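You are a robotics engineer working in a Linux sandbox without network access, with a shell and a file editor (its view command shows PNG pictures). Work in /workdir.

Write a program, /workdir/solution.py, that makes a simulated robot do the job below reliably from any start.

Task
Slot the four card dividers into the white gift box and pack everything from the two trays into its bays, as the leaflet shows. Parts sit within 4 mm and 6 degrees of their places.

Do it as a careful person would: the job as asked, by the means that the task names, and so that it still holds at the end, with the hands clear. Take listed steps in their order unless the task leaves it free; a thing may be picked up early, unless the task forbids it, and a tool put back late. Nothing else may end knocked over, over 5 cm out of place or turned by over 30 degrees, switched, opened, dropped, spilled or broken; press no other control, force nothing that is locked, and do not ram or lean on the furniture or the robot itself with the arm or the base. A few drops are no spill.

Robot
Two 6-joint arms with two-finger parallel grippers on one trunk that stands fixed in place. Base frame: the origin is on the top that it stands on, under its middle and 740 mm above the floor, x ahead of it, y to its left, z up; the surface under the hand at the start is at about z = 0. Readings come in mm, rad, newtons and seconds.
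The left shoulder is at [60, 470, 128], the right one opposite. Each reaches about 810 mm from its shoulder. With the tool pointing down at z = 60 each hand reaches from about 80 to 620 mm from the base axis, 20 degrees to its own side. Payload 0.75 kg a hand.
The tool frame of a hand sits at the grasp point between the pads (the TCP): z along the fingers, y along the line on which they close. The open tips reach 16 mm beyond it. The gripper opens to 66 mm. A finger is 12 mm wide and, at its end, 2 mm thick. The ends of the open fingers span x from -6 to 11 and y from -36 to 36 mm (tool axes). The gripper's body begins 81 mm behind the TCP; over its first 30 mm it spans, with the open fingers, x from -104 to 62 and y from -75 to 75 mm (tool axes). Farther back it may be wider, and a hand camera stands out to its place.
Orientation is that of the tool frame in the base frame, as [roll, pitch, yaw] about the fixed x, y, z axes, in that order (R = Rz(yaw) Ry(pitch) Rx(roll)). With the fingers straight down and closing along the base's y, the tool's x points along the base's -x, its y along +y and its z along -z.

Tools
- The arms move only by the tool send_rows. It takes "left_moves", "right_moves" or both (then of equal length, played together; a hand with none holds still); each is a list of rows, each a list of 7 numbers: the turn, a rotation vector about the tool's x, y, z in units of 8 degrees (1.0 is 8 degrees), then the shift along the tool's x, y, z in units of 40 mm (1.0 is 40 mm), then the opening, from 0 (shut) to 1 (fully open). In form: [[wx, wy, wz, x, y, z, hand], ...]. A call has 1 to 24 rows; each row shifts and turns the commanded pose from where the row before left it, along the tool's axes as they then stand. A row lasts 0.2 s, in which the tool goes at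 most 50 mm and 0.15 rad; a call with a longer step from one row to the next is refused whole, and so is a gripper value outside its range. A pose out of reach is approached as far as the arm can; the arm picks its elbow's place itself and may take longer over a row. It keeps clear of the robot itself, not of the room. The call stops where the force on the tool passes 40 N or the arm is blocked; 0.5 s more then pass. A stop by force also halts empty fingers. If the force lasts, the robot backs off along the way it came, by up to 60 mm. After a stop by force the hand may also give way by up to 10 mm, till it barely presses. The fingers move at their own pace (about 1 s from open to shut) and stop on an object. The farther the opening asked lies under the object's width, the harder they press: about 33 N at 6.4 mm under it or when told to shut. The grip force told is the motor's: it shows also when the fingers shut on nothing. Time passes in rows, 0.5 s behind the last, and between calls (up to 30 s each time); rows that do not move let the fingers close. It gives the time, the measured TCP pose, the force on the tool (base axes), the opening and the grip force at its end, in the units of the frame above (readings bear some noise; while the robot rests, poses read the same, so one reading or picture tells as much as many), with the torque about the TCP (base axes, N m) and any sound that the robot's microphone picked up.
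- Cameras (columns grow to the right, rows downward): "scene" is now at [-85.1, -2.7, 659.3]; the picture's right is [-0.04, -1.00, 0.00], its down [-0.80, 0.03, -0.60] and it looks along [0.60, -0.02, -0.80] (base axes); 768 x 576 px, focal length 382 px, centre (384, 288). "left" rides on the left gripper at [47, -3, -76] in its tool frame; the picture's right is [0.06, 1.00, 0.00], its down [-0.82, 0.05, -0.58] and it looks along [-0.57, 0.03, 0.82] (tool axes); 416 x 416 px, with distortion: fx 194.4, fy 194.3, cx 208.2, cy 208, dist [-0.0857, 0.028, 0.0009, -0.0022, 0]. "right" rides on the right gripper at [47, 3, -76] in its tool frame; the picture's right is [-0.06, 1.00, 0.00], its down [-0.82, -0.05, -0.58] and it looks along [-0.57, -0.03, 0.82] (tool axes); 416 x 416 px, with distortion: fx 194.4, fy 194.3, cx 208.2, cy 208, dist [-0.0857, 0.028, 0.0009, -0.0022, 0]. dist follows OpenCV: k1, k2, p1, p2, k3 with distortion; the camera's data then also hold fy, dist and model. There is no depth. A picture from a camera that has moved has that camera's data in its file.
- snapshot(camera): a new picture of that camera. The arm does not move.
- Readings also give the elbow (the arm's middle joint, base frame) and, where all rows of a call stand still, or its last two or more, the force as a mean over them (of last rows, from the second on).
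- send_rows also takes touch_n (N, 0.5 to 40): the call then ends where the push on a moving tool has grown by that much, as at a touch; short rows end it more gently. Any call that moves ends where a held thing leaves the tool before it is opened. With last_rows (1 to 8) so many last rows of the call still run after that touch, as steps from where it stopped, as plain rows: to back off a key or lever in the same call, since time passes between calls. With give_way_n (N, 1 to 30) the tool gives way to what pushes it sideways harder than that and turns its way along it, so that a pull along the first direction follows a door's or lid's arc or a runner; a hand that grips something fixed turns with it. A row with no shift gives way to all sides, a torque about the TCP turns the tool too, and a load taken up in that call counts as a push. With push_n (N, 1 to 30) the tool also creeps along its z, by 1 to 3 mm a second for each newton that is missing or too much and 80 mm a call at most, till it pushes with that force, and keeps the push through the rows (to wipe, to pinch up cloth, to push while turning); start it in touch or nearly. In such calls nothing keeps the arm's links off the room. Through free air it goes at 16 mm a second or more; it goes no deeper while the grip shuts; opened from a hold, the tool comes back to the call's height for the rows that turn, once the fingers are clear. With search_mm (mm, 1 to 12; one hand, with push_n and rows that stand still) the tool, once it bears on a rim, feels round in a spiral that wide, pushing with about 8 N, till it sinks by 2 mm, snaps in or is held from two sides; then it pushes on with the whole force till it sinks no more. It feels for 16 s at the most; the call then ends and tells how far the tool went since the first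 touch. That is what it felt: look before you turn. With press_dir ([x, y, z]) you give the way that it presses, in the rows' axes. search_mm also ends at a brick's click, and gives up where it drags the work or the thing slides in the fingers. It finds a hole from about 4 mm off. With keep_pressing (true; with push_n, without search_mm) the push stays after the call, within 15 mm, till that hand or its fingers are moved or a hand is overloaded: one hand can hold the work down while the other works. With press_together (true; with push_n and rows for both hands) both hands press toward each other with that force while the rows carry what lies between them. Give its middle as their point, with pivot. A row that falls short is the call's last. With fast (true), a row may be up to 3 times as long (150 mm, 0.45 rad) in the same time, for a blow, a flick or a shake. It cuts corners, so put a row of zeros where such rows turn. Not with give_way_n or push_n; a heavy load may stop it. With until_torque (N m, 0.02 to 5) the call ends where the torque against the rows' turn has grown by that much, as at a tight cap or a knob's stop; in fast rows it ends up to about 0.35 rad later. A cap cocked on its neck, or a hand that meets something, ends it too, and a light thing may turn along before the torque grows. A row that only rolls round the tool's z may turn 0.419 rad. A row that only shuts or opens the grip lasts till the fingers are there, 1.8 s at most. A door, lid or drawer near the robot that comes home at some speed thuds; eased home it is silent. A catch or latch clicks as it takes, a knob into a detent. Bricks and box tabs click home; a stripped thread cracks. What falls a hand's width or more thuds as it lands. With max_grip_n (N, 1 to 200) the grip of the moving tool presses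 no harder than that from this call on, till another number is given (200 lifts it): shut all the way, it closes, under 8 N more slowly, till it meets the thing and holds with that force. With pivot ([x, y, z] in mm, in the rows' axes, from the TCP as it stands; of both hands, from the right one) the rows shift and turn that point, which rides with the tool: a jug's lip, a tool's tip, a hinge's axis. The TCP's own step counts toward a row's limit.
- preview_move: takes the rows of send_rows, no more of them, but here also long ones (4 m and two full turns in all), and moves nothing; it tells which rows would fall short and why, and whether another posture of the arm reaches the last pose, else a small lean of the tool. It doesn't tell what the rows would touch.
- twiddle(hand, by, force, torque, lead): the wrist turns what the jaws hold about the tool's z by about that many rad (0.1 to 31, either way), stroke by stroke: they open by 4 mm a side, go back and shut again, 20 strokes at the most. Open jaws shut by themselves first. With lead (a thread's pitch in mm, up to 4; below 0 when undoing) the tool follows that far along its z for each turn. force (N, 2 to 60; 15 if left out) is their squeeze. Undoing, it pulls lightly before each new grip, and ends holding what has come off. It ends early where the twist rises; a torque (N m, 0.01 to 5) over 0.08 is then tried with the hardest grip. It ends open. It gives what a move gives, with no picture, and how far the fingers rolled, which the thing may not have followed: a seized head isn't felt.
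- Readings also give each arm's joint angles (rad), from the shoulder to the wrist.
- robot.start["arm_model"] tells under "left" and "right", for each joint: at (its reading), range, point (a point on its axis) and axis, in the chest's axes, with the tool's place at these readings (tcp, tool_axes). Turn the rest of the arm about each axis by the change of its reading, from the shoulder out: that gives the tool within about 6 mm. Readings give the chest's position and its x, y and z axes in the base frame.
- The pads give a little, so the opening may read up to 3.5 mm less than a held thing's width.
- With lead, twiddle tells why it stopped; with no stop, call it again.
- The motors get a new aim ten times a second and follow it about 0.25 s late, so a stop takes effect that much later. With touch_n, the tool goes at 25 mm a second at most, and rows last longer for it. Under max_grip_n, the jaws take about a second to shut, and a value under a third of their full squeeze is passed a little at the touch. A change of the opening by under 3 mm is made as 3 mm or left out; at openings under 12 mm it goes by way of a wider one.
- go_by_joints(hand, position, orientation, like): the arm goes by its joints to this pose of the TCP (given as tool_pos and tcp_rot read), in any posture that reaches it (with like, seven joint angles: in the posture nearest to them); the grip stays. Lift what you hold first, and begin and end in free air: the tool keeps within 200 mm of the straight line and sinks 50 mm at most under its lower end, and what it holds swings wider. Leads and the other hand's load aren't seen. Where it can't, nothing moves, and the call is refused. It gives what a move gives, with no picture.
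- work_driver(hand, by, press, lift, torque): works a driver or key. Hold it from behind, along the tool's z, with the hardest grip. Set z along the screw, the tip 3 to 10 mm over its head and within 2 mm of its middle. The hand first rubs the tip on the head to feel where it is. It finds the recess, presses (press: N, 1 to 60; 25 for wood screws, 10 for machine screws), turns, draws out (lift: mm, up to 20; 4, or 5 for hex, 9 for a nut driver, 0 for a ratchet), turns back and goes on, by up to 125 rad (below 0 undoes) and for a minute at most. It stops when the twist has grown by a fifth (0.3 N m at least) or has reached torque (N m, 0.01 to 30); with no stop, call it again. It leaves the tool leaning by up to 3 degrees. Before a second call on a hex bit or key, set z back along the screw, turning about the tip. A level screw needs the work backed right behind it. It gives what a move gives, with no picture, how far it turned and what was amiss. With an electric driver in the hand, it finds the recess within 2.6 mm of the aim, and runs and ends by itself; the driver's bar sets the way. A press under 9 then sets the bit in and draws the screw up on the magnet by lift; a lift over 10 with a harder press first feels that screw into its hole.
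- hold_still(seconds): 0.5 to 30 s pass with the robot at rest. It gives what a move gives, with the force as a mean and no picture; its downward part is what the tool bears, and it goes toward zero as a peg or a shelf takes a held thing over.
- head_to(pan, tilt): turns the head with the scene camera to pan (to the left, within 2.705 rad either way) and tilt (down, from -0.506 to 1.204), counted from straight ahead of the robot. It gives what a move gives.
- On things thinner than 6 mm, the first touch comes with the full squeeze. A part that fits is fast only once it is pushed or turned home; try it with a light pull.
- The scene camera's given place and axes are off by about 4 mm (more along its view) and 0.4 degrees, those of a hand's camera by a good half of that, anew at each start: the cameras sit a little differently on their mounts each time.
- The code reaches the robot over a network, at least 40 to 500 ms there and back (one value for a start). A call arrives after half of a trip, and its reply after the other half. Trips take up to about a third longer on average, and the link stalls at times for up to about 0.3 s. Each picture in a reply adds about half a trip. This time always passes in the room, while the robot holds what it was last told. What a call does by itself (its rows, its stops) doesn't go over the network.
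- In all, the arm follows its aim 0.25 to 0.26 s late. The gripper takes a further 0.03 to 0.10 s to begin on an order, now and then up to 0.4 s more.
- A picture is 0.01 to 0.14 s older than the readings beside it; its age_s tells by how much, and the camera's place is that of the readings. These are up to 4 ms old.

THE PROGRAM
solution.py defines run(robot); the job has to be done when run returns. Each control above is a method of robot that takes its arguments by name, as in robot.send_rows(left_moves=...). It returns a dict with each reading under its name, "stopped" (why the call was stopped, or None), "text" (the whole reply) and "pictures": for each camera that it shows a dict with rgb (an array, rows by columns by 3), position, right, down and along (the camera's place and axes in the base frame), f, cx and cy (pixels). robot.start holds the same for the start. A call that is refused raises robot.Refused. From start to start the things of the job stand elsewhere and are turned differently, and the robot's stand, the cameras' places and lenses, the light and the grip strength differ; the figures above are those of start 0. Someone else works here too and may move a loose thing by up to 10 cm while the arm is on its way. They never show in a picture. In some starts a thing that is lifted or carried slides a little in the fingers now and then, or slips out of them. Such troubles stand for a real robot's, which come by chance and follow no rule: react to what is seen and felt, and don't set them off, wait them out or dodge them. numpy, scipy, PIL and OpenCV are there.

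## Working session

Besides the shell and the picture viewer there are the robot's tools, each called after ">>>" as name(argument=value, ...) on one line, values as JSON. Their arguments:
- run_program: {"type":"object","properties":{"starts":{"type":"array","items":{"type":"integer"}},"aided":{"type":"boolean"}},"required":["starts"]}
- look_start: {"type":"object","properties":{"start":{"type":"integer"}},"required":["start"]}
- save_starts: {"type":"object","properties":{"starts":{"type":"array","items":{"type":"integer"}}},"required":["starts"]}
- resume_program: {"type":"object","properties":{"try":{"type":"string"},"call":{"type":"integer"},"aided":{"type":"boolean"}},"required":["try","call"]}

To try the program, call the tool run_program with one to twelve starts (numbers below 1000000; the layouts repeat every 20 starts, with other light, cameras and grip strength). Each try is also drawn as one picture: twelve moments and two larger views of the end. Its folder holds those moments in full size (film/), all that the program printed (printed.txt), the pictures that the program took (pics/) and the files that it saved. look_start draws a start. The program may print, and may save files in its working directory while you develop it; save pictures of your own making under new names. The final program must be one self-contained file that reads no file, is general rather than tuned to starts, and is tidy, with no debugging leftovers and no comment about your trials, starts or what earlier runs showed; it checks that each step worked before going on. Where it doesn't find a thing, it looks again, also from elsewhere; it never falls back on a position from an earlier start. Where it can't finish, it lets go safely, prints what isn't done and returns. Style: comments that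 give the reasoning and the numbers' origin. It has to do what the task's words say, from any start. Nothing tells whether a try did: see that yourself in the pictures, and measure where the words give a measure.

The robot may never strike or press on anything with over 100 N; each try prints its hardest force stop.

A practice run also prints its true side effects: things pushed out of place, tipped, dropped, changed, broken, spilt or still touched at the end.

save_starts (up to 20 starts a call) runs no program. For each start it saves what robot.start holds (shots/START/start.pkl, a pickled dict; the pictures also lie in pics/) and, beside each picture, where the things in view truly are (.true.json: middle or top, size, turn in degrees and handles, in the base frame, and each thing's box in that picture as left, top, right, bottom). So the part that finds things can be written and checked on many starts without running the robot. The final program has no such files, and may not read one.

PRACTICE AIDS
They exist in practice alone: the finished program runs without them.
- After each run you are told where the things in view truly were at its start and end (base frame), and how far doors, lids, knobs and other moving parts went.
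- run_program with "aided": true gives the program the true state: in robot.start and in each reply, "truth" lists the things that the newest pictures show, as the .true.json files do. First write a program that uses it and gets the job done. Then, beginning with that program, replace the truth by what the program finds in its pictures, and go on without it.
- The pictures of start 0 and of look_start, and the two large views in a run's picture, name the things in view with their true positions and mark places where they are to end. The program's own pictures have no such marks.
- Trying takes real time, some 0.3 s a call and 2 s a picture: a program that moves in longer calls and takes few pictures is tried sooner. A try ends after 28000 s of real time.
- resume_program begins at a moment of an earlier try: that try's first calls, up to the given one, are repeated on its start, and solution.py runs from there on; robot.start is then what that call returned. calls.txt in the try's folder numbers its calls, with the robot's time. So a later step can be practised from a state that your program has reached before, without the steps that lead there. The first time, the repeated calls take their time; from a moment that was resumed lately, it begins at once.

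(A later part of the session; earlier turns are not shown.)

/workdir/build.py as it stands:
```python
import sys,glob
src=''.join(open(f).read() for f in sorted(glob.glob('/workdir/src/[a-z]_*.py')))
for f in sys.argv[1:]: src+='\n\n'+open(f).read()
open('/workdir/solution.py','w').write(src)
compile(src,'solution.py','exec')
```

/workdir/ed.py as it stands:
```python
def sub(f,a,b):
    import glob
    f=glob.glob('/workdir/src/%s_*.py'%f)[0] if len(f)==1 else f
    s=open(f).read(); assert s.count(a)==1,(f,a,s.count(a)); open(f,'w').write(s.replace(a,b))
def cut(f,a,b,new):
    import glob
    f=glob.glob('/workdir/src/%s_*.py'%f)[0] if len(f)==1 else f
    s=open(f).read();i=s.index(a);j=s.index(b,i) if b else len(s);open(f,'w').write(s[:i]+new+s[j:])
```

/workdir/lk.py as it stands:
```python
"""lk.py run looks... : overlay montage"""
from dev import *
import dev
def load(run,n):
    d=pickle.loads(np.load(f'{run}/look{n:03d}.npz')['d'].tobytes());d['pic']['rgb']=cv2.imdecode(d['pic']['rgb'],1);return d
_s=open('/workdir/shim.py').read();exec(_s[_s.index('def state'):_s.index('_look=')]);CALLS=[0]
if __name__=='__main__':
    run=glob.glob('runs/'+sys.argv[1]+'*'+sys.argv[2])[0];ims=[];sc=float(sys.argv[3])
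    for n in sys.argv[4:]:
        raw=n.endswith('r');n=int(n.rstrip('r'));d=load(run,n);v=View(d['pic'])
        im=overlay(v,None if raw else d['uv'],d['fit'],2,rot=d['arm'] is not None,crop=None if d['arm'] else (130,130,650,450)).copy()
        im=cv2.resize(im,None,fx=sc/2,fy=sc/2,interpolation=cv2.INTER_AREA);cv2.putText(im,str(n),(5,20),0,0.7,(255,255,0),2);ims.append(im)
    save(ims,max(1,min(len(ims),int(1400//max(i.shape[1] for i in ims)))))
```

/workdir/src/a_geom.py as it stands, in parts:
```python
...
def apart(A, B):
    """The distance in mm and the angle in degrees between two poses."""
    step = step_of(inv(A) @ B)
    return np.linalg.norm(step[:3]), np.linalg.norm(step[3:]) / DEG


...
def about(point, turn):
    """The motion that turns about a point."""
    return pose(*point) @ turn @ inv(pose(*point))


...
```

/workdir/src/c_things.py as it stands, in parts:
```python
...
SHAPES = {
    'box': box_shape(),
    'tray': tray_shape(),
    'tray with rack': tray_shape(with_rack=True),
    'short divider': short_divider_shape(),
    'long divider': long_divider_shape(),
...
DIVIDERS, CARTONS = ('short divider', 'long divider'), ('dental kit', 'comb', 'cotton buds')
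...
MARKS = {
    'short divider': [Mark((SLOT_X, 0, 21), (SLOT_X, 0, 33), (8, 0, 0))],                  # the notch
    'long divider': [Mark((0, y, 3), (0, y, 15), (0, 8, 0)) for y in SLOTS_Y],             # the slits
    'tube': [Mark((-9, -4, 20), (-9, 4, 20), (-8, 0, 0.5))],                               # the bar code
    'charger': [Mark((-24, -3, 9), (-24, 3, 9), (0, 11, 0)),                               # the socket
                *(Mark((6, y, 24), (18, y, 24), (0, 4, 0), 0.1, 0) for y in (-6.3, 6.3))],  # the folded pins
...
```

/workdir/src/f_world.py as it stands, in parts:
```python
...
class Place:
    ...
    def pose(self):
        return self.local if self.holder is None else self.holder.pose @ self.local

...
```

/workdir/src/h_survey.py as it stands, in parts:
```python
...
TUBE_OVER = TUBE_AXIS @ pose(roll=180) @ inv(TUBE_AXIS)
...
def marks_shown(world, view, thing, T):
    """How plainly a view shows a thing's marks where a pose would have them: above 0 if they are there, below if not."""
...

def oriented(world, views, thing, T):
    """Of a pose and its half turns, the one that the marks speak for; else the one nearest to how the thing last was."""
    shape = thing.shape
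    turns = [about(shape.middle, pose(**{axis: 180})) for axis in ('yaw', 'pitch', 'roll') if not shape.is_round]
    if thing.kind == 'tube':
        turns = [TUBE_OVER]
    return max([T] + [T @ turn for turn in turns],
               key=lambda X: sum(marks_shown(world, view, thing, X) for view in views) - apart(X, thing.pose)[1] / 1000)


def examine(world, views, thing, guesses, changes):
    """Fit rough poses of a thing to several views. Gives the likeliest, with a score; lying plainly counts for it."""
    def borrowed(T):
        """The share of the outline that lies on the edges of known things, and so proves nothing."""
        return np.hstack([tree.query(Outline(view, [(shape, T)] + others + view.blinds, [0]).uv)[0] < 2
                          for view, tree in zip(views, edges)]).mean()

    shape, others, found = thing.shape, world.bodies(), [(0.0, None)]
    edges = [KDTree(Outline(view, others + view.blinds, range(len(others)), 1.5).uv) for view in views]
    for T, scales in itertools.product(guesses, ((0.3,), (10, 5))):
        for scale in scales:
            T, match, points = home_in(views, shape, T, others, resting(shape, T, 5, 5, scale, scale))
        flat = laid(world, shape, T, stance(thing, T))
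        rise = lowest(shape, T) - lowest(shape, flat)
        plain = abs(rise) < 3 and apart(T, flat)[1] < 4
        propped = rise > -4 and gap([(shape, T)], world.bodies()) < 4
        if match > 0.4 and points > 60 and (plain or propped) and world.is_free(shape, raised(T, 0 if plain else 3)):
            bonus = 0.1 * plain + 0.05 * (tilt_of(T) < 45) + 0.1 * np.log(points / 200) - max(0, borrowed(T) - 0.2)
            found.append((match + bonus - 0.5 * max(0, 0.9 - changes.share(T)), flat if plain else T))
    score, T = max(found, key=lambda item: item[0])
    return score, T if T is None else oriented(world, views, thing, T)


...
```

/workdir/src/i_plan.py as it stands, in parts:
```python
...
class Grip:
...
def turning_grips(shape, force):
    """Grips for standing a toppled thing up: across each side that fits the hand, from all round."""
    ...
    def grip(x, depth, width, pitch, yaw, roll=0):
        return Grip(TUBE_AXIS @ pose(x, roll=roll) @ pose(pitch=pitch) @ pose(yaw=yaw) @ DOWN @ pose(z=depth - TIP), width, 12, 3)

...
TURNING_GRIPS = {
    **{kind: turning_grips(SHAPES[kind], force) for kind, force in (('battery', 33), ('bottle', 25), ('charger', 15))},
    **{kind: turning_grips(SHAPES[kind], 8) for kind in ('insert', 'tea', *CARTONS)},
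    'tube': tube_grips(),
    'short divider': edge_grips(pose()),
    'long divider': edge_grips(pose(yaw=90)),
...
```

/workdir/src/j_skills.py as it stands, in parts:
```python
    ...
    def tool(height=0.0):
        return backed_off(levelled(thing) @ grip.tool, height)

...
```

```bash
cd /workdir && cat > e77.py <<'EOF'
from ed import *
cut('h','def oriented(','def examine','''def oriented(world, views, thing, T):
    """Of a pose and its half turns, the one that the marks speak for; else the one nearest to how the thing last was.

    A thing without marks is the same either way up.
    """
    def merit(X):
        marks = sum(marks_shown(world, view, thing, X) for view in views) if thing.kind in MARKS else X[2, 2] > 0.5
        return marks - apart(X, thing.pose)[1] / 1000

    shape = thing.shape
    turns = [about(shape.middle, pose(**{axis: 180})) for axis in ('yaw', 'pitch', 'roll') if not shape.is_round]
    return max([T] + [T @ turn for turn in ([TUBE_OVER] if thing.kind == 'tube' else turns)], key=merit)


''')
sub('i','''    **{kind: turning_grips(SHAPES[kind], 8) for kind in ('insert', 'tea', *CARTONS)},
''','''    **{kind: turning_grips(SHAPES[kind], 8) for kind in ('tea', *CARTONS)},
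    # Across its thickness, the insert's holes leave the fingertips a hold only on the web between them.
    'insert': [grip for grip in turning_grips(SHAPES['insert'], 8) if grip.width > 50 or abs(grip.tool[1, 3]) < 10],
''')
EOF
sleep 500; cat o0.txt o1.txt | cut -c1-150
```

```text
040_52 21 insert 5s 1.19 [258. 176.  19.] yaw -1 tilt 0 sh 0.95 | err 2.3 (0.0, 0)
040_52 60 dental kit 3s 0.95 [ 372. -212.   20.] yaw 8 tilt 26 sh 0.88 | err [] []
040_52 68 dental kit 3s 0.97 [ 243. -206.   13.] yaw 5 tilt 33 sh 0.76 | err [] []
040_52 79 dental kit 3s 1.10 [ 228. -206.    8.] yaw 2 tilt 0 sh 0.83 | err [] []
040_52 87 dental kit 3s 1.02 [ 216. -198.    8.] yaw 3 tilt 0 sh 0.83 | err [] []
040_52 121 dental kit 2s 1.13 [124. 163.   8.] yaw 90 tilt 180 sh 1.00 | err [] []
040_52 158 cotton buds 65s 0.83 0.83 0.83 0.87 0.86 [ 377. -279.   22.] yaw 5 tilt 11 sh 0.98 | err [] []
040_52 178 cable 73s 0.87 0.86 0.87 0.86 0.87 [318.  38.  13.] yaw 89 tilt 0 sh 1.00 | err 3.4 (90.0, 0)
040_52 198 bottle 50s 0.00 0.68 0.69 0.70 0.69 [ 279. -251.   64.] yaw 2 tilt 1 sh 1.00 | err 6.3 (3.0, 0)
040_54 21 long divider 163s 0.00 0.67 0.67 0.67 0.65 [382.  31.  43.] yaw 94 tilt 91 sh 0.86 | err 0.6 (0.0, 92)
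040_56 21 short divider 5s 1.16 [362. 219.  22.] yaw -90 tilt 0 sh 0.90 | err 5.5 (-90.0, 3)
040_56 68 tube 4s 0.98 [ 387. -220.   12.] yaw 14 tilt 148 sh 0.99 | err 3.2 (191.0, 149)
040_56 87 tube 80s 0.80 0.80 0.81 0.00 0.00 [ 110. -221.   55.] yaw -48 tilt 95 sh 1.00 | err 5.3 (132.0, 97)
040_59 21 short divider 28s 0.00 1.05 [376. 157.  59.] yaw -87 tilt 32 sh 0.95 | err 2.5 (-87.0, 32)
040_59 41 tube 150s 0.66 0.69 0.69 0.70 0.70 0.66 0.69 0.69 0.69 0.70 [397. -97.  18.] yaw 6 tilt 0 sh 0.93 | err 5.5 (9.0, 2)
040_59 74 charger 30s 0.85 0.85 0.85 0.87 0.85 [345. 136.  23.] yaw -9 tilt 13 sh 0.80 | err 2.1 (-8.0, 15)
040_59 114 insert 23s 0.00 0.90 [310.  96.  77.] yaw 2 tilt 1 sh 1.00 | err 1.7 (2.0, 0)
040_59 147 bottle 42s 0.00 0.77 0.77 0.79 0.78 [360. -60.  18.] yaw 168 tilt 90 sh 0.93 | err 2.1 (79.0, 90)
031_21 21 long divider 7s 1.14 [467. 256.  22.] yaw -1 tilt 0 sh 0.92 | err 7.9 (-1.0, 3)
031_21 63 tube 4s 1.04 [ 422. -218.   11.] yaw 17 tilt 153 sh 1.00 | err 5.1 (194.0, 153)
031_21 97 tube 79s 0.79 0.00 0.79 0.00 0.00 [ 111. -221.   55.] yaw -44 tilt 95 sh 1.00 | err 7.2 (135.0, 97)
031_21 157 battery 4s 1.11 [281. 309.  36.] yaw -1 tilt 0 sh 1.00 | err 50.4 (-1.0, 0)
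031_22 21 long divider 8s 1.10 [466. 272.  22.] yaw 3 tilt 0 sh 0.92 | err 5.2 (3.0, 3)
031_22 55 tube 4s 1.10 [ 426. -267.   18.] yaw -3 tilt 0 sh 1.00 | err 5.2 (-3.0, 2)
031_22 83 battery 4s 1.00 [276. 311.  36.] yaw 3 tilt 0 sh 1.00 | err 3.3 (3.0, 0)
031_23 21 short divider 31s 0.00 0.95 [346. 163.  20.] yaw -95 tilt 80 sh 0.99 | err 3.6 (-95.0, 79)
031_23 53 dental kit 3s 1.15 [ 427. -394.   12.] yaw -0 tilt 0 sh 1.00 | err [] []
031_23 77 tea 47s 0.82 0.83 0.83 0.83 0.83 [ 328. -455.   19.] yaw 91 tilt 0 sh 0.99 | err 1.7 (91.0, 0)
031_24 21 short divider 31s 0.00 1.03 [369. 180.  50.] yaw -90 tilt 19 sh 1.00 | err 3.6 (-91.0, 19)
031_24 41 dental kit 3s 1.16 [ 430. -357.   12.] yaw 0 tilt 0 sh 1.00 | err [] []
031_24 61 tea 3s 0.96 [ 330. -421.   19.] yaw 91 tilt 0 sh 0.98 | err 2.6 (91.0, 0)
031_25 21 short divider 5s 1.04 [367. 267.  22.] yaw -91 tilt 0 sh 0.84 | err 7.6 (-91.0, 3)
031_25 47 insert 5s 1.18 [247. 179.  19.] yaw -1 tilt 0 sh 0.97 | err 6.7 (-1.0, 0)
```

```bash
cd /workdir && sleep 200; tail -n +14 o0.txt | cut -c1-140; tail -n +21 o1.txt | cut -c1-140; pkill -f t101.py; python3 e77.py && python3 build.py shim.py && rm -rf src_041 && cp -r src src_041 && python3 -c "
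from dev import *
print(len(TURNING_GRIPS['insert']))"
```

```text
040_56 119 cable 77s 0.81 0.82 0.83 0.82 0.81 [314. 106.  16.] yaw 89 tilt 15 sh 0.99 | err 5.4 (90.0, 16)
040_56 139 tea 3s 1.06 [ 311. -419.   19.] yaw 88 tilt 0 sh 0.98 | err 5.4 (88.0, 0)
040_57 21 charger 2s 1.04 [330. 109.  12.] yaw -15 tilt 0 sh 1.00 | err 2.2 (-15.0, 0)
040_57 54 insert 4s 0.96 [277. -45.  19.] yaw 21 tilt 0 sh 1.00 | err 2.5 (200.0, 180)
040_57 80 dental kit 3s 1.01 [ 361. -196.    8.] yaw -176 tilt 180 sh 0.75 | err [] []
040_57 100 battery 65s 0.00 0.81 0.00 0.82 0.82 [288. 446.  20.] yaw -1 tilt 102 sh 0.87 | err 2.0 (180.0, 103)
040_57 162 bottle 15s 0.00 1.02 [ 249. -407.   18.] yaw -1 tilt 90 sh 1.00 | err 4.6 (269.0, 90)
040_58 21 short divider 33s 0.88 0.90 [358. 140.  22.] yaw -92 tilt 0 sh 0.99 | err 16.9 (-91.0, 4)
040_58 72 charger 2s 0.97 [400. 136.  22.] yaw -24 tilt 13 sh 1.00 | err 2.1 (-24.0, 168)
031_26 21 long divider 7s 1.19 [472. 251.  22.] yaw -0 tilt 0 sh 0.92 | err 3.1 (0.0, 1)
031_26 51 tube 4s 1.11 [ 431. -247.   18.] yaw -7 tilt 0 sh 1.00 | err 3.7 (-7.0, 2)
031_26 83 battery 4s 1.11 [282. 301.  36.] yaw -0 tilt 0 sh 1.00 | err 1.5 (0.0, 0)
031_26 90 battery 73s 0.00 0.87 0.86 0.86 0.86 [137. 182.  50.] yaw 91 tilt 90 sh 0.90 | err 0.4 (11.0, 90)
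031_27 21 long divider 7s 1.17 [463. 262.  22.] yaw 1 tilt 0 sh 0.92 | err 4.5 (1.0, 3)
031_27 51 tube 4s 1.10 [ 412. -237.   18.] yaw 1 tilt 0 sh 1.00 | err 4.0 (1.0, 2)
031_27 109 battery 3s 1.01 [272. 308.  36.] yaw 0 tilt 0 sh 1.00 | err 4.8 (0.0, 0)
68
```

>>> run_program(starts=[60,61,62,63,64,65,66,67,68,69], aided=true)

```text
start 60: the program ran to its end; ended at 2515 s after 1571 calls; force stops 0; side effects: none; picture: runs/041_start60/film.png
truly, at the start (base frame, mm): white gift box middle [377.0, -21.0, 31.0], turned -78.0 degrees; short divider middle [442.0, 290.0, 22.0], turned -90.0 degrees; short divider middle [410.0, 290.0, 22.0], turned -90.0 degrees; short divider middle [378.0, 291.0, 22.0], turned -90.0 degrees; long divider middle [475.0, 290.0, 22.0], turned -90.0 degrees; bottle insert middle [259.0, 204.0, 19.0], turned -90.0 degrees; gift bottle middle [255.0, -384.0, 46.0], turned -87.0 degrees; gift bottle middle [258.0, -444.0, 46.0], turned -87.0 degrees; spare battery middle [287.0, 399.0, 36.0], turned -90.0 degrees; travel charger middle [322.0, 283.0, 16.0], turned -90.0 degrees; cream gift tube middle [418.0, -223.0, 18.0], turned -87.0 degrees; spare battery middle [286.0, 341.0, 36.0], turned -90.0 degrees; travel charger middle [258.0, 284.0, 16.0], turned -90.0 degrees; cream gift tube middle [422.0, -287.0, 18.0], turned -87.0 degrees; coiled cable middle [325.0, 203.0, 13.0], turned 0.0 degrees; tea carton middle [329.0, -411.0, 19.0], turned 3.0 degrees
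truly, at the end (base frame, mm): white gift box middle [372.0, -17.0, 31.0], turned -79.0 degrees; short divider middle [356.0, 63.0, 22.0], turned 12.0 degrees; short divider middle [365.0, 17.0, 22.0], turned 11.0 degrees; short divider middle [383.0, -72.0, 22.0], turned 11.0 degrees; long divider middle [345.0, -22.0, 22.0], turned -79.0 degrees; bottle insert middle [331.0, -119.0, 19.0], turned -80.0 degrees; gift bottle middle [333.0, -135.0, 46.0], turned -79.0 degrees; gift bottle middle [329.0, -104.0, 46.0], turned -78.0 degrees; spare battery middle [420.0, -85.0, 36.0], turned -79.0 degrees; travel charger middle [291.0, 74.0, 16.0], turned -79.0 degrees; cream gift tube middle [381.0, 92.0, 18.0], turned -76.0 degrees; spare battery middle [426.0, -116.0, 36.0], turned -79.0 degrees; travel charger middle [301.0, 28.0, 16.0], turned -79.0 degrees; cream gift tube middle [392.0, 47.0, 18.0], turned -78.0 degrees; coiled cable middle [312.0, -18.0, 13.0], turned -76.0 degrees; tea carton middle [318.0, -59.0, 19.0], turned -78.0 degrees

start 61: the program ran to its end; ended at 2737 s after 1500 calls; force stops 0; side effects: none; picture: runs/041_start61/film.png
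truly, at the start (base frame, mm): white gift box middle [342.0, -49.0, 31.0], turned -92.0 degrees; short divider middle [439.0, 248.0, 22.0], turned -91.0 degrees; short divider middle [407.0, 248.0, 22.0], turned -91.0 degrees; short divider middle [375.0, 249.0, 22.0], turned -91.0 degrees; long divider middle [471.0, 247.0, 22.0], turned -91.0 degrees; bottle insert middle [255.0, 164.0, 19.0], turned -91.0 degrees; gift bottle middle [251.0, -383.0, 46.0], turned -92.0 degrees; gift bottle middle [250.0, -443.0, 46.0], turned -92.0 degrees; spare battery middle [285.0, 359.0, 36.0], turned -91.0 degrees; travel charger middle [318.0, 242.0, 16.0], turned -91.0 degrees; cream gift tube middle [426.0, -235.0, 18.0], turned -92.0 degrees; spare battery middle [284.0, 301.0, 36.0], turned -91.0 degrees; travel charger middle [254.0, 244.0, 16.0], turned -91.0 degrees; cream gift tube middle [425.0, -299.0, 18.0], turned -92.0 degrees; coiled cable middle [321.0, 162.0, 13.0], turned -1.0 degrees; tea carton middle [323.0, -415.0, 19.0], turned -2.0 degrees
truly, at the end (base frame, mm): white gift box middle [340.0, -46.0, 31.0], turned -93.0 degrees; short divider middle [344.0, 35.0, 22.0], turned -3.0 degrees; short divider middle [342.0, -11.0, 22.0], turned -3.0 degrees; short divider middle [338.0, -103.0, 22.0], turned -3.0 degrees; long divider middle [313.0, -45.0, 22.0], turned -93.0 degrees; bottle insert middle [274.0, -135.0, 19.0], turned -93.0 degrees; gift bottle middle [274.0, -151.0, 46.0], turned -93.0 degrees; gift bottle middle [275.0, -120.0, 46.0], turned -93.0 degrees; spare battery middle [369.0, -125.0, 36.0], turned -93.0 degrees; travel charger middle [285.0, 62.0, 16.0], turned -91.0 degrees; cream gift tube middle [377.0, 58.0, 18.0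], turned -92.0 degrees; spare battery middle [369.0, -156.0, 36.0], turned -92.0 degrees; travel charger middle [283.0, 15.0, 16.0], turned -93.0 degrees; cream gift tube middle [375.0, 12.0, 18.0], turned -92.0 degrees; coiled cable middle [281.0, -34.0, 13.0], turned -92.0 degrees; tea carton middle [278.0, -74.0, 19.0], turned -93.0 degrees

start 62: the program ran to its end; ended at 3015 s after 1464 calls; force stops 0; side effects: none; picture: runs/041_start62/film.png
truly, at the start (base frame, mm): white gift box middle [323.0, -42.0, 31.0], turned -90.0 degrees; short divider middle [433.0, 265.0, 22.0], turned -87.0 degrees; short divider middle [401.0, 263.0, 22.0], turned -87.0 degrees; short divider middle [369.0, 262.0, 22.0], turned -87.0 degrees; long divider middle [465.0, 266.0, 22.0], turned -87.0 degrees; bottle insert middle [255.0, 168.0, 19.0], turned -87.0 degrees; gift bottle middle [252.0, -422.0, 46.0], turned -91.0 degrees; gift bottle middle [251.0, -482.0, 46.0], turned -91.0 degrees; spare battery middle [272.0, 365.0, 36.0], turned -87.0 degrees; travel charger middle [313.0, 251.0, 16.0], turned -87.0 degrees; cream gift tube middle [425.0, -272.0, 18.0], turned -91.0 degrees; spare battery middle [275.0, 307.0, 36.0], turned -87.0 degrees; travel charger middle [249.0, 248.0, 16.0], turned -87.0 degrees; cream gift tube middle [424.0, -336.0, 18.0], turned -91.0 degrees; coiled cable middle [321.0, 171.0, 13.0], turned 3.0 degrees; tea carton middle [324.0, -453.0, 19.0], turned -1.0 degrees
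truly, at the end (base frame, mm): white gift box middle [320.0, -43.0, 31.0], turned -90.0 degrees; short divider middle [320.0, 38.0, 22.0], turned 0.0 degrees; short divider middle [320.0, -9.0, 22.0], turned 0.0 degrees; short divider middle [320.0, -100.0, 22.0], turned 0.0 degrees; long divider middle [292.0, -43.0, 22.0], turned -90.0 degrees; bottle insert middle [259.0, -135.0, 19.0], turned -91.0 degrees; gift bottle middle [259.0, -151.0, 46.0], turned -90.0 degrees; gift bottle middle [259.0, -119.0, 46.0], turned -90.0 degrees; spare battery middle [351.0, -121.0, 36.0], turned -90.0 degrees; travel charger middle [260.0, 60.0, 16.0], turned -90.0 degrees; cream gift tube middle [351.0, 61.0, 18.0], turned -90.0 degrees; spare battery middle [352.0, -153.0, 36.0], turned -90.0 degrees; travel charger middle [259.0, 16.0, 16.0], turned -90.0 degrees; cream gift tube middle [351.0, 15.0, 18.0], turned -90.0 degrees; coiled cable middle [260.0, -34.0, 13.0], turned -94.0 degrees; tea carton middle [259.0, -75.0, 19.0], turned -90.0 degrees

start 63: the program ran to its end; ended at 2876 s after 1406 calls; force stops 0; side effects: none; picture: runs/041_start63/film.png
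truly, at the start (base frame, mm): white gift box middle [339.0, -73.0, 31.0], turned -95.0 degrees; short divider middle [437.0, 267.0, 22.0], turned -92.0 degrees; short divider middle [405.0, 268.0, 22.0], turned -92.0 degrees; short divider middle [373.0, 269.0, 22.0], turned -92.0 degrees; long divider middle [470.0, 266.0, 22.0], turned -92.0 degrees; bottle insert middle [252.0, 185.0, 19.0], turned -92.0 degrees; gift bottle middle [254.0, -425.0, 46.0], turned -91.0 degrees; gift bottle middle [254.0, -485.0, 46.0], turned -91.0 degrees; spare battery middle [284.0, 380.0, 36.0], turned -92.0 degrees; travel charger middle [317.0, 263.0, 16.0], turned -92.0 degrees; cream gift tube middle [427.0, -274.0, 18.0], turned -91.0 degrees; spare battery middle [283.0, 322.0, 36.0], turned -92.0 degrees; travel charger middle [253.0, 265.0, 16.0], turned -92.0 degrees; cream gift tube middle [426.0, -338.0, 18.0], turned -91.0 degrees; coiled cable middle [318.0, 183.0, 13.0], turned -2.0 degrees; tea carton middle [326.0, -455.0, 19.0], turned -1.0 degrees
truly, at the end (base frame, mm): white gift box middle [337.0, -68.0, 31.0], turned -95.0 degrees; short divider middle [345.0, 13.0, 22.0], turned -5.0 degrees; short divider middle [340.0, -33.0, 22.0], turned -5.0 degrees; short divider middle [332.0, -124.0, 22.0], turned -5.0 degrees; long divider middle [310.0, -65.0, 22.0], turned -95.0 degrees; bottle insert middle [269.0, -155.0, 19.0], turned -96.0 degrees; gift bottle middle [266.0, -170.0, 46.0], turned -96.0 degrees; gift bottle middle [271.0, -139.0, 46.0], turned -96.0 degrees; spare battery middle [363.0, -148.0, 36.0], turned -96.0 degrees; travel charger middle [286.0, 42.0, 16.0], turned -96.0 degrees; cream gift tube middle [378.0, 32.0, 18.0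], turned -94.0 degrees; spare battery middle [360.0, -178.0, 36.0], turned -95.0 degrees; travel charger middle [281.0, -4.0, 16.0], turned -95.0 degrees; cream gift tube middle [374.0, -13.0, 18.0], turned -94.0 degrees; coiled cable middle [279.0, -52.0, 13.0], turned -95.0 degrees; tea carton middle [274.0, -93.0, 19.0], turned -96.0 degrees

start 64: the program ran to its end; ended at 2437 s after 1477 calls; force stops 0; side effects: none; picture: runs/041_start64/film.png
truly, at the start (base frame, mm): white gift box middle [364.0, -41.0, 31.0], turned -95.0 degrees; short divider middle [440.0, 265.0, 22.0], turned -90.0 degrees; short divider middle [408.0, 265.0, 22.0], turned -90.0 degrees; short divider middle [376.0, 265.0, 22.0], turned -90.0 degrees; long divider middle [473.0, 265.0, 22.0], turned -90.0 degrees; bottle insert middle [258.0, 177.0, 19.0], turned -90.0 degrees; gift bottle middle [260.0, -390.0, 46.0], turned -90.0 degrees; gift bottle middle [260.0, -450.0, 46.0], turned -90.0 degrees; spare battery middle [284.0, 373.0, 36.0], turned -90.0 degrees; travel charger middle [320.0, 257.0, 16.0], turned -90.0 degrees; cream gift tube middle [431.0, -237.0, 18.0], turned -90.0 degrees; spare battery middle [284.0, 315.0, 36.0], turned -90.0 degrees; travel charger middle [256.0, 257.0, 16.0], turned -90.0 degrees; cream gift tube middle [431.0, -301.0, 18.0], turned -90.0 degrees; coiled cable middle [324.0, 177.0, 13.0], turned 0.0 degrees; tea carton middle [332.0, -420.0, 19.0], turned 0.0 degrees
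truly, at the end (base frame, mm): white gift box middle [362.0, -33.0, 31.0], turned -95.0 degrees; short divider middle [370.0, 48.0, 22.0], turned -5.0 degrees; short divider middle [365.0, 2.0, 22.0], turned -5.0 degrees; short divider middle [357.0, -89.0, 22.0], turned -5.0 degrees; long divider middle [335.0, -30.0, 22.0], turned -95.0 degrees; bottle insert middle [294.0, -120.0, 19.0], turned -97.0 degrees; gift bottle middle [292.0, -135.0, 46.0], turned -96.0 degrees; gift bottle middle [297.0, -104.0, 46.0], turned -96.0 degrees; spare battery middle [389.0, -112.0, 36.0], turned -95.0 degrees; travel charger middle [311.0, 77.0, 16.0], turned -94.0 degrees; cream gift tube middle [404.0, 69.0, 18.0], turned -95.0 degrees; spare battery middle [387.0, -145.0, 36.0], turned -95.0 degrees; travel charger middle [308.0, 31.0, 16.0], turned -96.0 degrees; cream gift tube middle [399.0, 22.0, 18.0], turned -95.0 degrees; coiled cable middle [303.0, -18.0, 13.0], turned -96.0 degrees; tea carton middle [299.0, -60.0, 19.0], turned -96.0 degrees

start 65: the program ran to its end; ended at 2462 s after 1473 calls; force stops 0; side effects: none; picture: runs/041_start65/film.png
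truly, at the start (base frame, mm): white gift box middle [335.0, -43.0, 31.0], turned -89.0 degrees; short divider middle [438.0, 262.0, 22.0], turned -91.0 degrees; short divider middle [406.0, 263.0, 22.0], turned -91.0 degrees; short divider middle [374.0, 263.0, 22.0], turned -91.0 degrees; long divider middle [471.0, 262.0, 22.0], turned -91.0 degrees; bottle insert middle [255.0, 177.0, 19.0], turned -91.0 degrees; gift bottle middle [250.0, -381.0, 46.0], turned -93.0 degrees; gift bottle middle [246.0, -441.0, 46.0], turned -93.0 degrees; spare battery middle [284.0, 372.0, 36.0], turned -91.0 degrees; travel charger middle [318.0, 256.0, 16.0], turned -91.0 degrees; cream gift tube middle [429.0, -239.0, 18.0], turned -93.0 degrees; spare battery middle [283.0, 314.0, 36.0], turned -91.0 degrees; travel charger middle [254.0, 257.0, 16.0], turned -91.0 degrees; cream gift tube middle [425.0, -303.0, 18.0], turned -93.0 degrees; coiled cable middle [321.0, 176.0, 13.0], turned -1.0 degrees; tea carton middle [320.0, -416.0, 19.0], turned -3.0 degrees
truly, at the end (base frame, mm): white gift box middle [332.0, -39.0, 31.0], turned -89.0 degrees; short divider middle [330.0, 42.0, 22.0], turned 1.0 degrees; short divider middle [331.0, -5.0, 22.0], turned 1.0 degrees; short divider middle [333.0, -96.0, 22.0], turned 1.0 degrees; long divider middle [304.0, -40.0, 22.0], turned -89.0 degrees; bottle insert middle [275.0, -133.0, 19.0], turned -89.0 degrees; gift bottle middle [275.0, -150.0, 46.0], turned -89.0 degrees; gift bottle middle [275.0, -118.0, 46.0], turned -88.0 degrees; spare battery middle [367.0, -115.0, 36.0], turned -89.0 degrees; travel charger middle [268.0, 64.0, 16.0], turned -87.0 degrees; cream gift tube middle [360.0, 65.0, 18.0], turned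 -87.0 degrees; spare battery middle [368.0, -146.0, 36.0], turned -88.0 degrees; travel charger middle [270.0, 17.0, 16.0], turned -89.0 degrees; cream gift tube middle [361.0, 20.0, 18.0], turned -88.0 degrees; coiled cable middle [273.0, -30.0, 13.0], turned -88.0 degrees; tea carton middle [272.0, -72.0, 19.0], turned -89.0 degrees

start 66: the program ran to its end; ended at 2541 s after 1449 calls; force stops 0; side effects: none; picture: runs/041_start66/film.png
truly, at the start (base frame, mm): white gift box middle [326.0, -45.0, 31.0], turned -93.0 degrees; short divider middle [439.0, 249.0, 22.0], turned -90.0 degrees; short divider middle [407.0, 249.0, 22.0], turned -90.0 degrees; short divider middle [375.0, 250.0, 22.0], turned -90.0 degrees; long divider middle [472.0, 249.0, 22.0], turned -90.0 degrees; bottle insert middle [256.0, 163.0, 19.0], turned -90.0 degrees; gift bottle middle [245.0, -389.0, 46.0], turned -95.0 degrees; gift bottle middle [240.0, -449.0, 46.0], turned -95.0 degrees; spare battery middle [284.0, 358.0, 36.0], turned -90.0 degrees; travel charger middle [319.0, 242.0, 16.0], turned -90.0 degrees; cream gift tube middle [428.0, -252.0, 18.0], turned -95.0 degrees; spare battery middle [283.0, 300.0, 36.0], turned -90.0 degrees; travel charger middle [255.0, 243.0, 16.0], turned -90.0 degrees; cream gift tube middle [423.0, -315.0, 18.0], turned -95.0 degrees; coiled cable middle [322.0, 162.0, 13.0], turned 0.0 degrees; tea carton middle [314.0, -425.0, 19.0], turned -5.0 degrees
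truly, at the end (base frame, mm): white gift box middle [323.0, -41.0, 31.0], turned -92.0 degrees; short divider middle [327.0, 39.0, 22.0], turned -2.0 degrees; short divider middle [325.0, -7.0, 22.0], turned -2.0 degrees; short divider middle [321.0, -98.0, 22.0], turned -2.0 degrees; long divider middle [295.0, -40.0, 22.0], turned -92.0 degrees; bottle insert middle [259.0, -132.0, 19.0], turned -92.0 degrees; gift bottle middle [257.0, -147.0, 46.0], turned -92.0 degrees; gift bottle middle [260.0, -116.0, 46.0], turned -93.0 degrees; spare battery middle [353.0, -120.0, 36.0], turned -93.0 degrees; travel charger middle [268.0, 66.0, 16.0], turned -91.0 degrees; cream gift tube middle [359.0, 61.0, 18.0], turned -91.0 degrees; spare battery middle [352.0, -151.0, 36.0], turned -92.0 degrees; travel charger middle [265.0, 19.0, 16.0], turned -93.0 degrees; cream gift tube middle [357.0, 16.0, 18.0], turned -92.0 degrees; coiled cable middle [263.0, -29.0, 13.0], turned -92.0 degrees; tea carton middle [261.0, -70.0, 19.0], turned -92.0 degrees

start 67: the program ran to its end; ended at 2825 s after 1490 calls; force stops 0; side effects: none; picture: runs/041_start67/film.png
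truly, at the start (base frame, mm): white gift box middle [340.0, -36.0, 31.0], turned -85.0 degrees; short divider middle [436.0, 261.0, 22.0], turned -89.0 degrees; short divider middle [404.0, 261.0, 22.0], turned -89.0 degrees; short divider middle [372.0, 260.0, 22.0], turned -89.0 degrees; long divider middle [468.0, 262.0, 22.0], turned -89.0 degrees; bottle insert middle [255.0, 170.0, 19.0], turned -89.0 degrees; gift bottle middle [250.0, -387.0, 46.0], turned -89.0 degrees; gift bottle middle [251.0, -447.0, 46.0], turned -89.0 degrees; spare battery middle [278.0, 367.0, 36.0], turned -89.0 degrees; travel charger middle [316.0, 251.0, 16.0], turned -89.0 degrees; cream gift tube middle [419.0, -233.0, 18.0], turned -89.0 degrees; spare battery middle [279.0, 309.0, 36.0], turned -89.0 degrees; travel charger middle [252.0, 250.0, 16.0], turned -89.0 degrees; cream gift tube middle [420.0, -297.0, 18.0], turned -89.0 degrees; coiled cable middle [321.0, 171.0, 13.0], turned 1.0 degrees; tea carton middle [322.0, -417.0, 19.0], turned 1.0 degrees
truly, at the end (base frame, mm): white gift box middle [336.0, -34.0, 31.0], turned -83.0 degrees; short divider middle [326.0, 47.0, 22.0], turned 7.0 degrees; short divider middle [332.0, 1.0, 22.0], turned 7.0 degrees; short divider middle [343.0, -90.0, 22.0], turned 7.0 degrees; long divider middle [309.0, -36.0, 22.0], turned -83.0 degrees; bottle insert middle [286.0, -133.0, 19.0], turned -85.0 degrees; gift bottle middle [287.0, -149.0, 46.0], turned -83.0 degrees; gift bottle middle [286.0, -117.0, 46.0], turned -83.0 degrees; spare battery middle [378.0, -107.0, 36.0], turned -83.0 degrees; travel charger middle [263.0, 63.0, 16.0], turned -81.0 degrees; cream gift tube middle [355.0, 75.0, 18.0], turned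 -83.0 degrees; spare battery middle [382.0, -137.0, 36.0], turned -83.0 degrees; travel charger middle [269.0, 16.0, 16.0], turned -84.0 degrees; cream gift tube middle [361.0, 28.0, 18.0], turned -84.0 degrees; coiled cable middle [275.0, -31.0, 13.0], turned -81.0 degrees; tea carton middle [279.0, -74.0, 19.0], turned -83.0 degrees
The comb does not seem to sit exactly in its place.

start 68: the program ran to its end; ended at 2332 s after 1466 calls; force stops 0; side effects: none; picture: runs/041_start68/film.png
truly, at the start (base frame, mm): white gift box middle [321.0, -40.0, 31.0], turned -90.0 degrees; short divider middle [440.0, 265.0, 22.0], turned -90.0 degrees; short divider middle [408.0, 265.0, 22.0], turned -90.0 degrees; short divider middle [376.0, 265.0, 22.0], turned -90.0 degrees; long divider middle [473.0, 265.0, 22.0], turned -90.0 degrees; bottle insert middle [258.0, 177.0, 19.0], turned -90.0 degrees; gift bottle middle [251.0, -391.0, 46.0], turned -91.0 degrees; gift bottle middle [250.0, -451.0, 46.0], turned -91.0 degrees; spare battery middle [284.0, 373.0, 36.0], turned -90.0 degrees; travel charger middle [320.0, 257.0, 16.0], turned -90.0 degrees; cream gift tube middle [424.0, -241.0, 18.0], turned -91.0 degrees; spare battery middle [284.0, 315.0, 36.0], turned -90.0 degrees; travel charger middle [256.0, 257.0, 16.0], turned -90.0 degrees; cream gift tube middle [423.0, -305.0, 18.0], turned -91.0 degrees; coiled cable middle [324.0, 177.0, 13.0], turned 0.0 degrees; tea carton middle [323.0, -422.0, 19.0], turned -1.0 degrees
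truly, at the end (base frame, mm): white gift box middle [319.0, -37.0, 31.0], turned -90.0 degrees; short divider middle [319.0, 45.0, 22.0], turned 0.0 degrees; short divider middle [319.0, -2.0, 22.0], turned 0.0 degrees; short divider middle [319.0, -94.0, 22.0], turned 0.0 degrees; long divider middle [292.0, -37.0, 22.0], turned -90.0 degrees; bottle insert middle [259.0, -130.0, 19.0], turned -90.0 degrees; gift bottle middle [258.0, -146.0, 46.0], turned -90.0 degrees; gift bottle middle [259.0, -115.0, 46.0], turned -90.0 degrees; spare battery middle [352.0, -114.0, 36.0], turned -90.0 degrees; travel charger middle [260.0, 67.0, 16.0], turned -89.0 degrees; cream gift tube middle [350.0, 67.0, 18.0], turned -88.0 degrees; spare battery middle [352.0, -144.0, 36.0], turned -90.0 degrees; travel charger middle [259.0, 21.0, 16.0], turned -90.0 degrees; cream gift tube middle [352.0, 23.0, 18.0], turned -90.0 degrees; coiled cable middle [259.0, -27.0, 13.0], turned -90.0 degrees; tea carton middle [258.0, -70.0, 19.0], turned -90.0 degrees

start 69: the program ran to its end; ended at 2802 s after 1419 calls; force stops 0; side effects: none; picture: runs/041_start69/film.png
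truly, at the start (base frame, mm): white gift box middle [335.0, -40.0, 31.0], turned -90.0 degrees; short divider middle [431.0, 250.0, 22.0], turned -90.0 degrees; short divider middle [399.0, 250.0, 22.0], turned -90.0 degrees; short divider middle [367.0, 250.0, 22.0], turned -90.0 degrees; long divider middle [464.0, 250.0, 22.0], turned -90.0 degrees; bottle insert middle [250.0, 161.0, 19.0], turned -90.0 degrees; gift bottle middle [243.0, -373.0, 46.0], turned -93.0 degrees; gift bottle middle [240.0, -432.0, 46.0], turned -93.0 degrees; spare battery middle [275.0, 357.0, 36.0], turned -90.0 degrees; travel charger middle [311.0, 241.0, 16.0], turned -90.0 degrees; cream gift tube middle [421.0, -229.0, 18.0], turned -93.0 degrees; spare battery middle [275.0, 299.0, 36.0], turned -90.0 degrees; travel charger middle [247.0, 241.0, 16.0], turned -90.0 degrees; cream gift tube middle [418.0, -292.0, 18.0], turned -93.0 degrees; coiled cable middle [316.0, 161.0, 13.0], turned 0.0 degrees; tea carton middle [313.0, -406.0, 19.0], turned -3.0 degrees
truly, at the end (base frame, mm): white gift box middle [334.0, -37.0, 31.0], turned -90.0 degrees; short divider middle [334.0, 44.0, 22.0], turned 0.0 degrees; short divider middle [334.0, -2.0, 22.0], turned 0.0 degrees; short divider middle [334.0, -94.0, 22.0], turned 0.0 degrees; long divider middle [306.0, -37.0, 22.0], turned -90.0 degrees; bottle insert middle [275.0, -130.0, 19.0], turned -91.0 degrees; gift bottle middle [275.0, -147.0, 46.0], turned -90.0 degrees; gift bottle middle [276.0, -115.0, 46.0], turned -90.0 degrees; spare battery middle [368.0, -114.0, 36.0], turned -90.0 degrees; travel charger middle [272.0, 66.0, 16.0], turned -88.0 degrees; cream gift tube middle [366.0, 66.0, 18.0], turned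 -87.0 degrees; spare battery middle [367.0, -146.0, 36.0], turned -90.0 degrees; travel charger middle [272.0, 21.0, 16.0], turned -89.0 degrees; cream gift tube middle [366.0, 22.0, 18.0], turned -89.0 degrees; coiled cable middle [274.0, -29.0, 13.0], turned -90.0 degrees; tea carton middle [274.0, -70.0, 19.0], turned -90.0 degrees
```

```bash
cd /workdir && ls && python3 ev.py 041 2>&1 | head -80
```

```text
all
an1.py
an2.py
an3.py
an4.py
an5.py
an6.py
an7.py
an8.py
base.py
build.py
bundle.py
bx.py
cal7.pkl
cams.pkl
cams0.pkl
cams7.pkl
dev.py
drops.py
e1.py
e40.py
e41.py
e50.py
e51.py
e52.py
e53.py
e60.py
e61.py
e62.py
e70.py
e71.py
e72.py
e73.py
e74.py
e75.py
e76.py
e77.py
ed.py
ev.py
extra.py
f1.txt
f2.txt
fake.py
fit7.pkl
fitb0.pkl
fitb7.pkl
fric.pkl
keepout.pkl
kin.py
lk.py
lk2.py
lm.py
lz.py
lz2.py
lz3.py
mont.py
o0.txt
o1.txt
o2.txt
pics
runs
rv.py
s2.py
shapes_dev.py
shim.py
shots
sl.sh
sm.sh
solution.py
src
src_016
src_019
src_025
src_026
src_027
src_030
src_032
src_040
src_041
src_old
start0
t1.py
t10.py
t100.py
t101.py
t102.py
t103.py
t104.py
t11.py
t12.py
t13.py
t14.py
t15.py
t16.py
t17.py
t18.py
t19.py
t2.py
t20.py
t21.py
t22.py
t23.py
t24.py
t25.py
t26.py
t27.py
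t28.py
t29.py
t3.py
t30.py
t31.py
t32.py
t33.py
t34.py
t35.py
t4.py
t40.py
t41.py
t42.py
t43.py
t44.py
t45.py
t46.py
t5.py
t50.py
t51.py
t52.py
t53.py
t54.py
t55.py
t56.py
t57.py
t58.py
t59.py
t6.py
t60.py
t61.py
t62.py
t63.py
t64.py
t65.py
t66.py
t67.py
t68.py
t69.py
t7.py
t70.py
t71.py
t72.py
t73.py
t74.py
t75.py
t76.py
t77.py
t78.py
t8.py
t80.py
t81.py
t82.py
t83.py
t84.py
t85.py
t86.py
t87.py
t88.py
t89.py
t9.py
t90.py
t91.py
t92.py
t93.pkl
t93.py
t94.py
t95.py
t96.py
t96_0.pkl
t96_1.pkl
t97.py
t98.py
t99.py
tl.py
v
x1.py
x2.py
x3.py
x4.py
x5.py
x6.py
x7.py
x8.py
zm.py
041_start60 worst 3.2 bot(1.7,-0.4) tube(-3.2,0.3 3°)! tube(-1.2,1.1) cab(1.7,0.7 3°) tea(-0.4,1.8)
041_start61 worst 2.1 tube(-1.1,1.8) tea(0.2,1.6)
041_start62 worst 2.7 bat(-1.0,-1.7) bat(-2.1,-1.7) chg(0.5,-2.0) tube(-2.5,-0.8) tube(-2.4,0.3) cab(0.7,-1.1 -4°)
041_start63 worst 2.3 bot(1.7,-0.3) tube(-1.8,-1.5) tube(-1.6,0.4) cab(1.5,0.5) tea(0.4,1.7)
041_start64 worst 2.6 bot(2.6,-0.2) bat(2.0,-1.0) tube(-1.5,0.4)
041_start65 worst 3.2 ins(1.6,0.0) bot(1.9,-1.1) tube(-2.8,-1.6)! tube(-2.9,0.5) cab(2.0,0.4)
041_start66 worst 2.0 bat(-0.2,-1.6) chg(1.6,-0.1) tube(-1.3,-1.6) tube(-1.5,0.5)
041_start67 worst 2.0 tube(-1.7,1.1)
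041_start68 worst 2.6 bot(0.9,-1.6) chg(1.6,-1.0) tube(-2.4,-0.8) tube(-0.4,2.3)
041_start69 worst 2.4 bot(2.1,-1.0) bat(-1.1,-1.1) tube(-0.4,-2.2 3°) cab(0.8,-1.5)
```

```bash
cd /workdir && cat sm.sh; cat t80.py; ls -d */ | head -50; wc -l src/*.py
```

```text
# sm.sh run start [n]: short story of a run, repeated lines left out
grep -E "==|TROUBLE|SEEK|RECOV|route .* None|PLACED|EASED|EVENT|STEP|STOPPED" runs/$1_start$2/log.txt | grep -v "== ease" | sed -E 's/ +/ /g; s/ [0-9]+s\]/]/; s/grip \[[^]]*\]//' | cut -c1-150 | awk '{k=$2 $3 $4 $5; if (c[k]++<2) print}' | head -${3:-40}
"""t80.py runs : mean true end offsets and estimate errors per place"""
from lk import *
from ev import T as TG
import collections
R=collections.defaultdict(list)
for run in sorted(sum((glob.glob('runs/%s_start*'%r) for r in sys.argv[1:]),[])):
    f=sorted(glob.glob(run+'/look*.npz'),key=lambda s:int(s.split('look')[1][:-4]))[-1];d=pickle.loads(np.load(f)['d'].tobytes());tr=d['truth']
    if not tr: continue
    tr=tr['things'] if isinstance(tr,dict) else tr
    w=restore(d['after']);B=w.box.pose.copy();b=[t for t in tr if t['name']=='white gift box'][0];Bt=B.copy();Bt[:2,3]=b['centre'][:2]
    for n in TG:
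        for q in TG[n]:
            c=[apply(inv(Bt),t['centre']) for t in tr if t['name']==n]
            if not c: continue
            p=min(c,key=lambda p:np.linalg.norm(p[:2]-q))
            e=min((apply(inv(B),t.middle) for t in w.of_kind(NAMES[n])),key=lambda p:np.linalg.norm(p[:2]-q))
            if np.linalg.norm(p[:2]-q)<6 and np.linalg.norm(e[:2]-q)<6: R[n,q].append(np.r_[p[:2]-q,p[2],e-p])
for k,v in R.items():
    v=np.array(v);print('%-16s%-18s n%d true'%(k[0],k[1],len(v)),v[:,:3].mean(0),'sd',v[:,:3].std(0),'max %.1f'%np.linalg.norm(v[:,:2],axis=1).max(),'est-true',v[:,3:].mean(0),'sd',v[:,3:5].std(0))
print(SHAPES['tube'].middle)
pics/
runs/
shots/
src/
src_016/
src_019/
src_025/
src_026/
src_027/
src_030/
src_032/
src_040/
src_041/
src_old/
start0/
v/
   256 src/a_geom.py
   178 src/b_view.py
   128 src/c_things.py
   217 src/d_arm.py
   126 src/e_find.py
   321 src/f_world.py
   158 src/g_rig.py
   287 src/h_survey.py
   325 src/i_plan.py
   330 src/j_skills.py
   150 src/k_job.py
  2476 total
```

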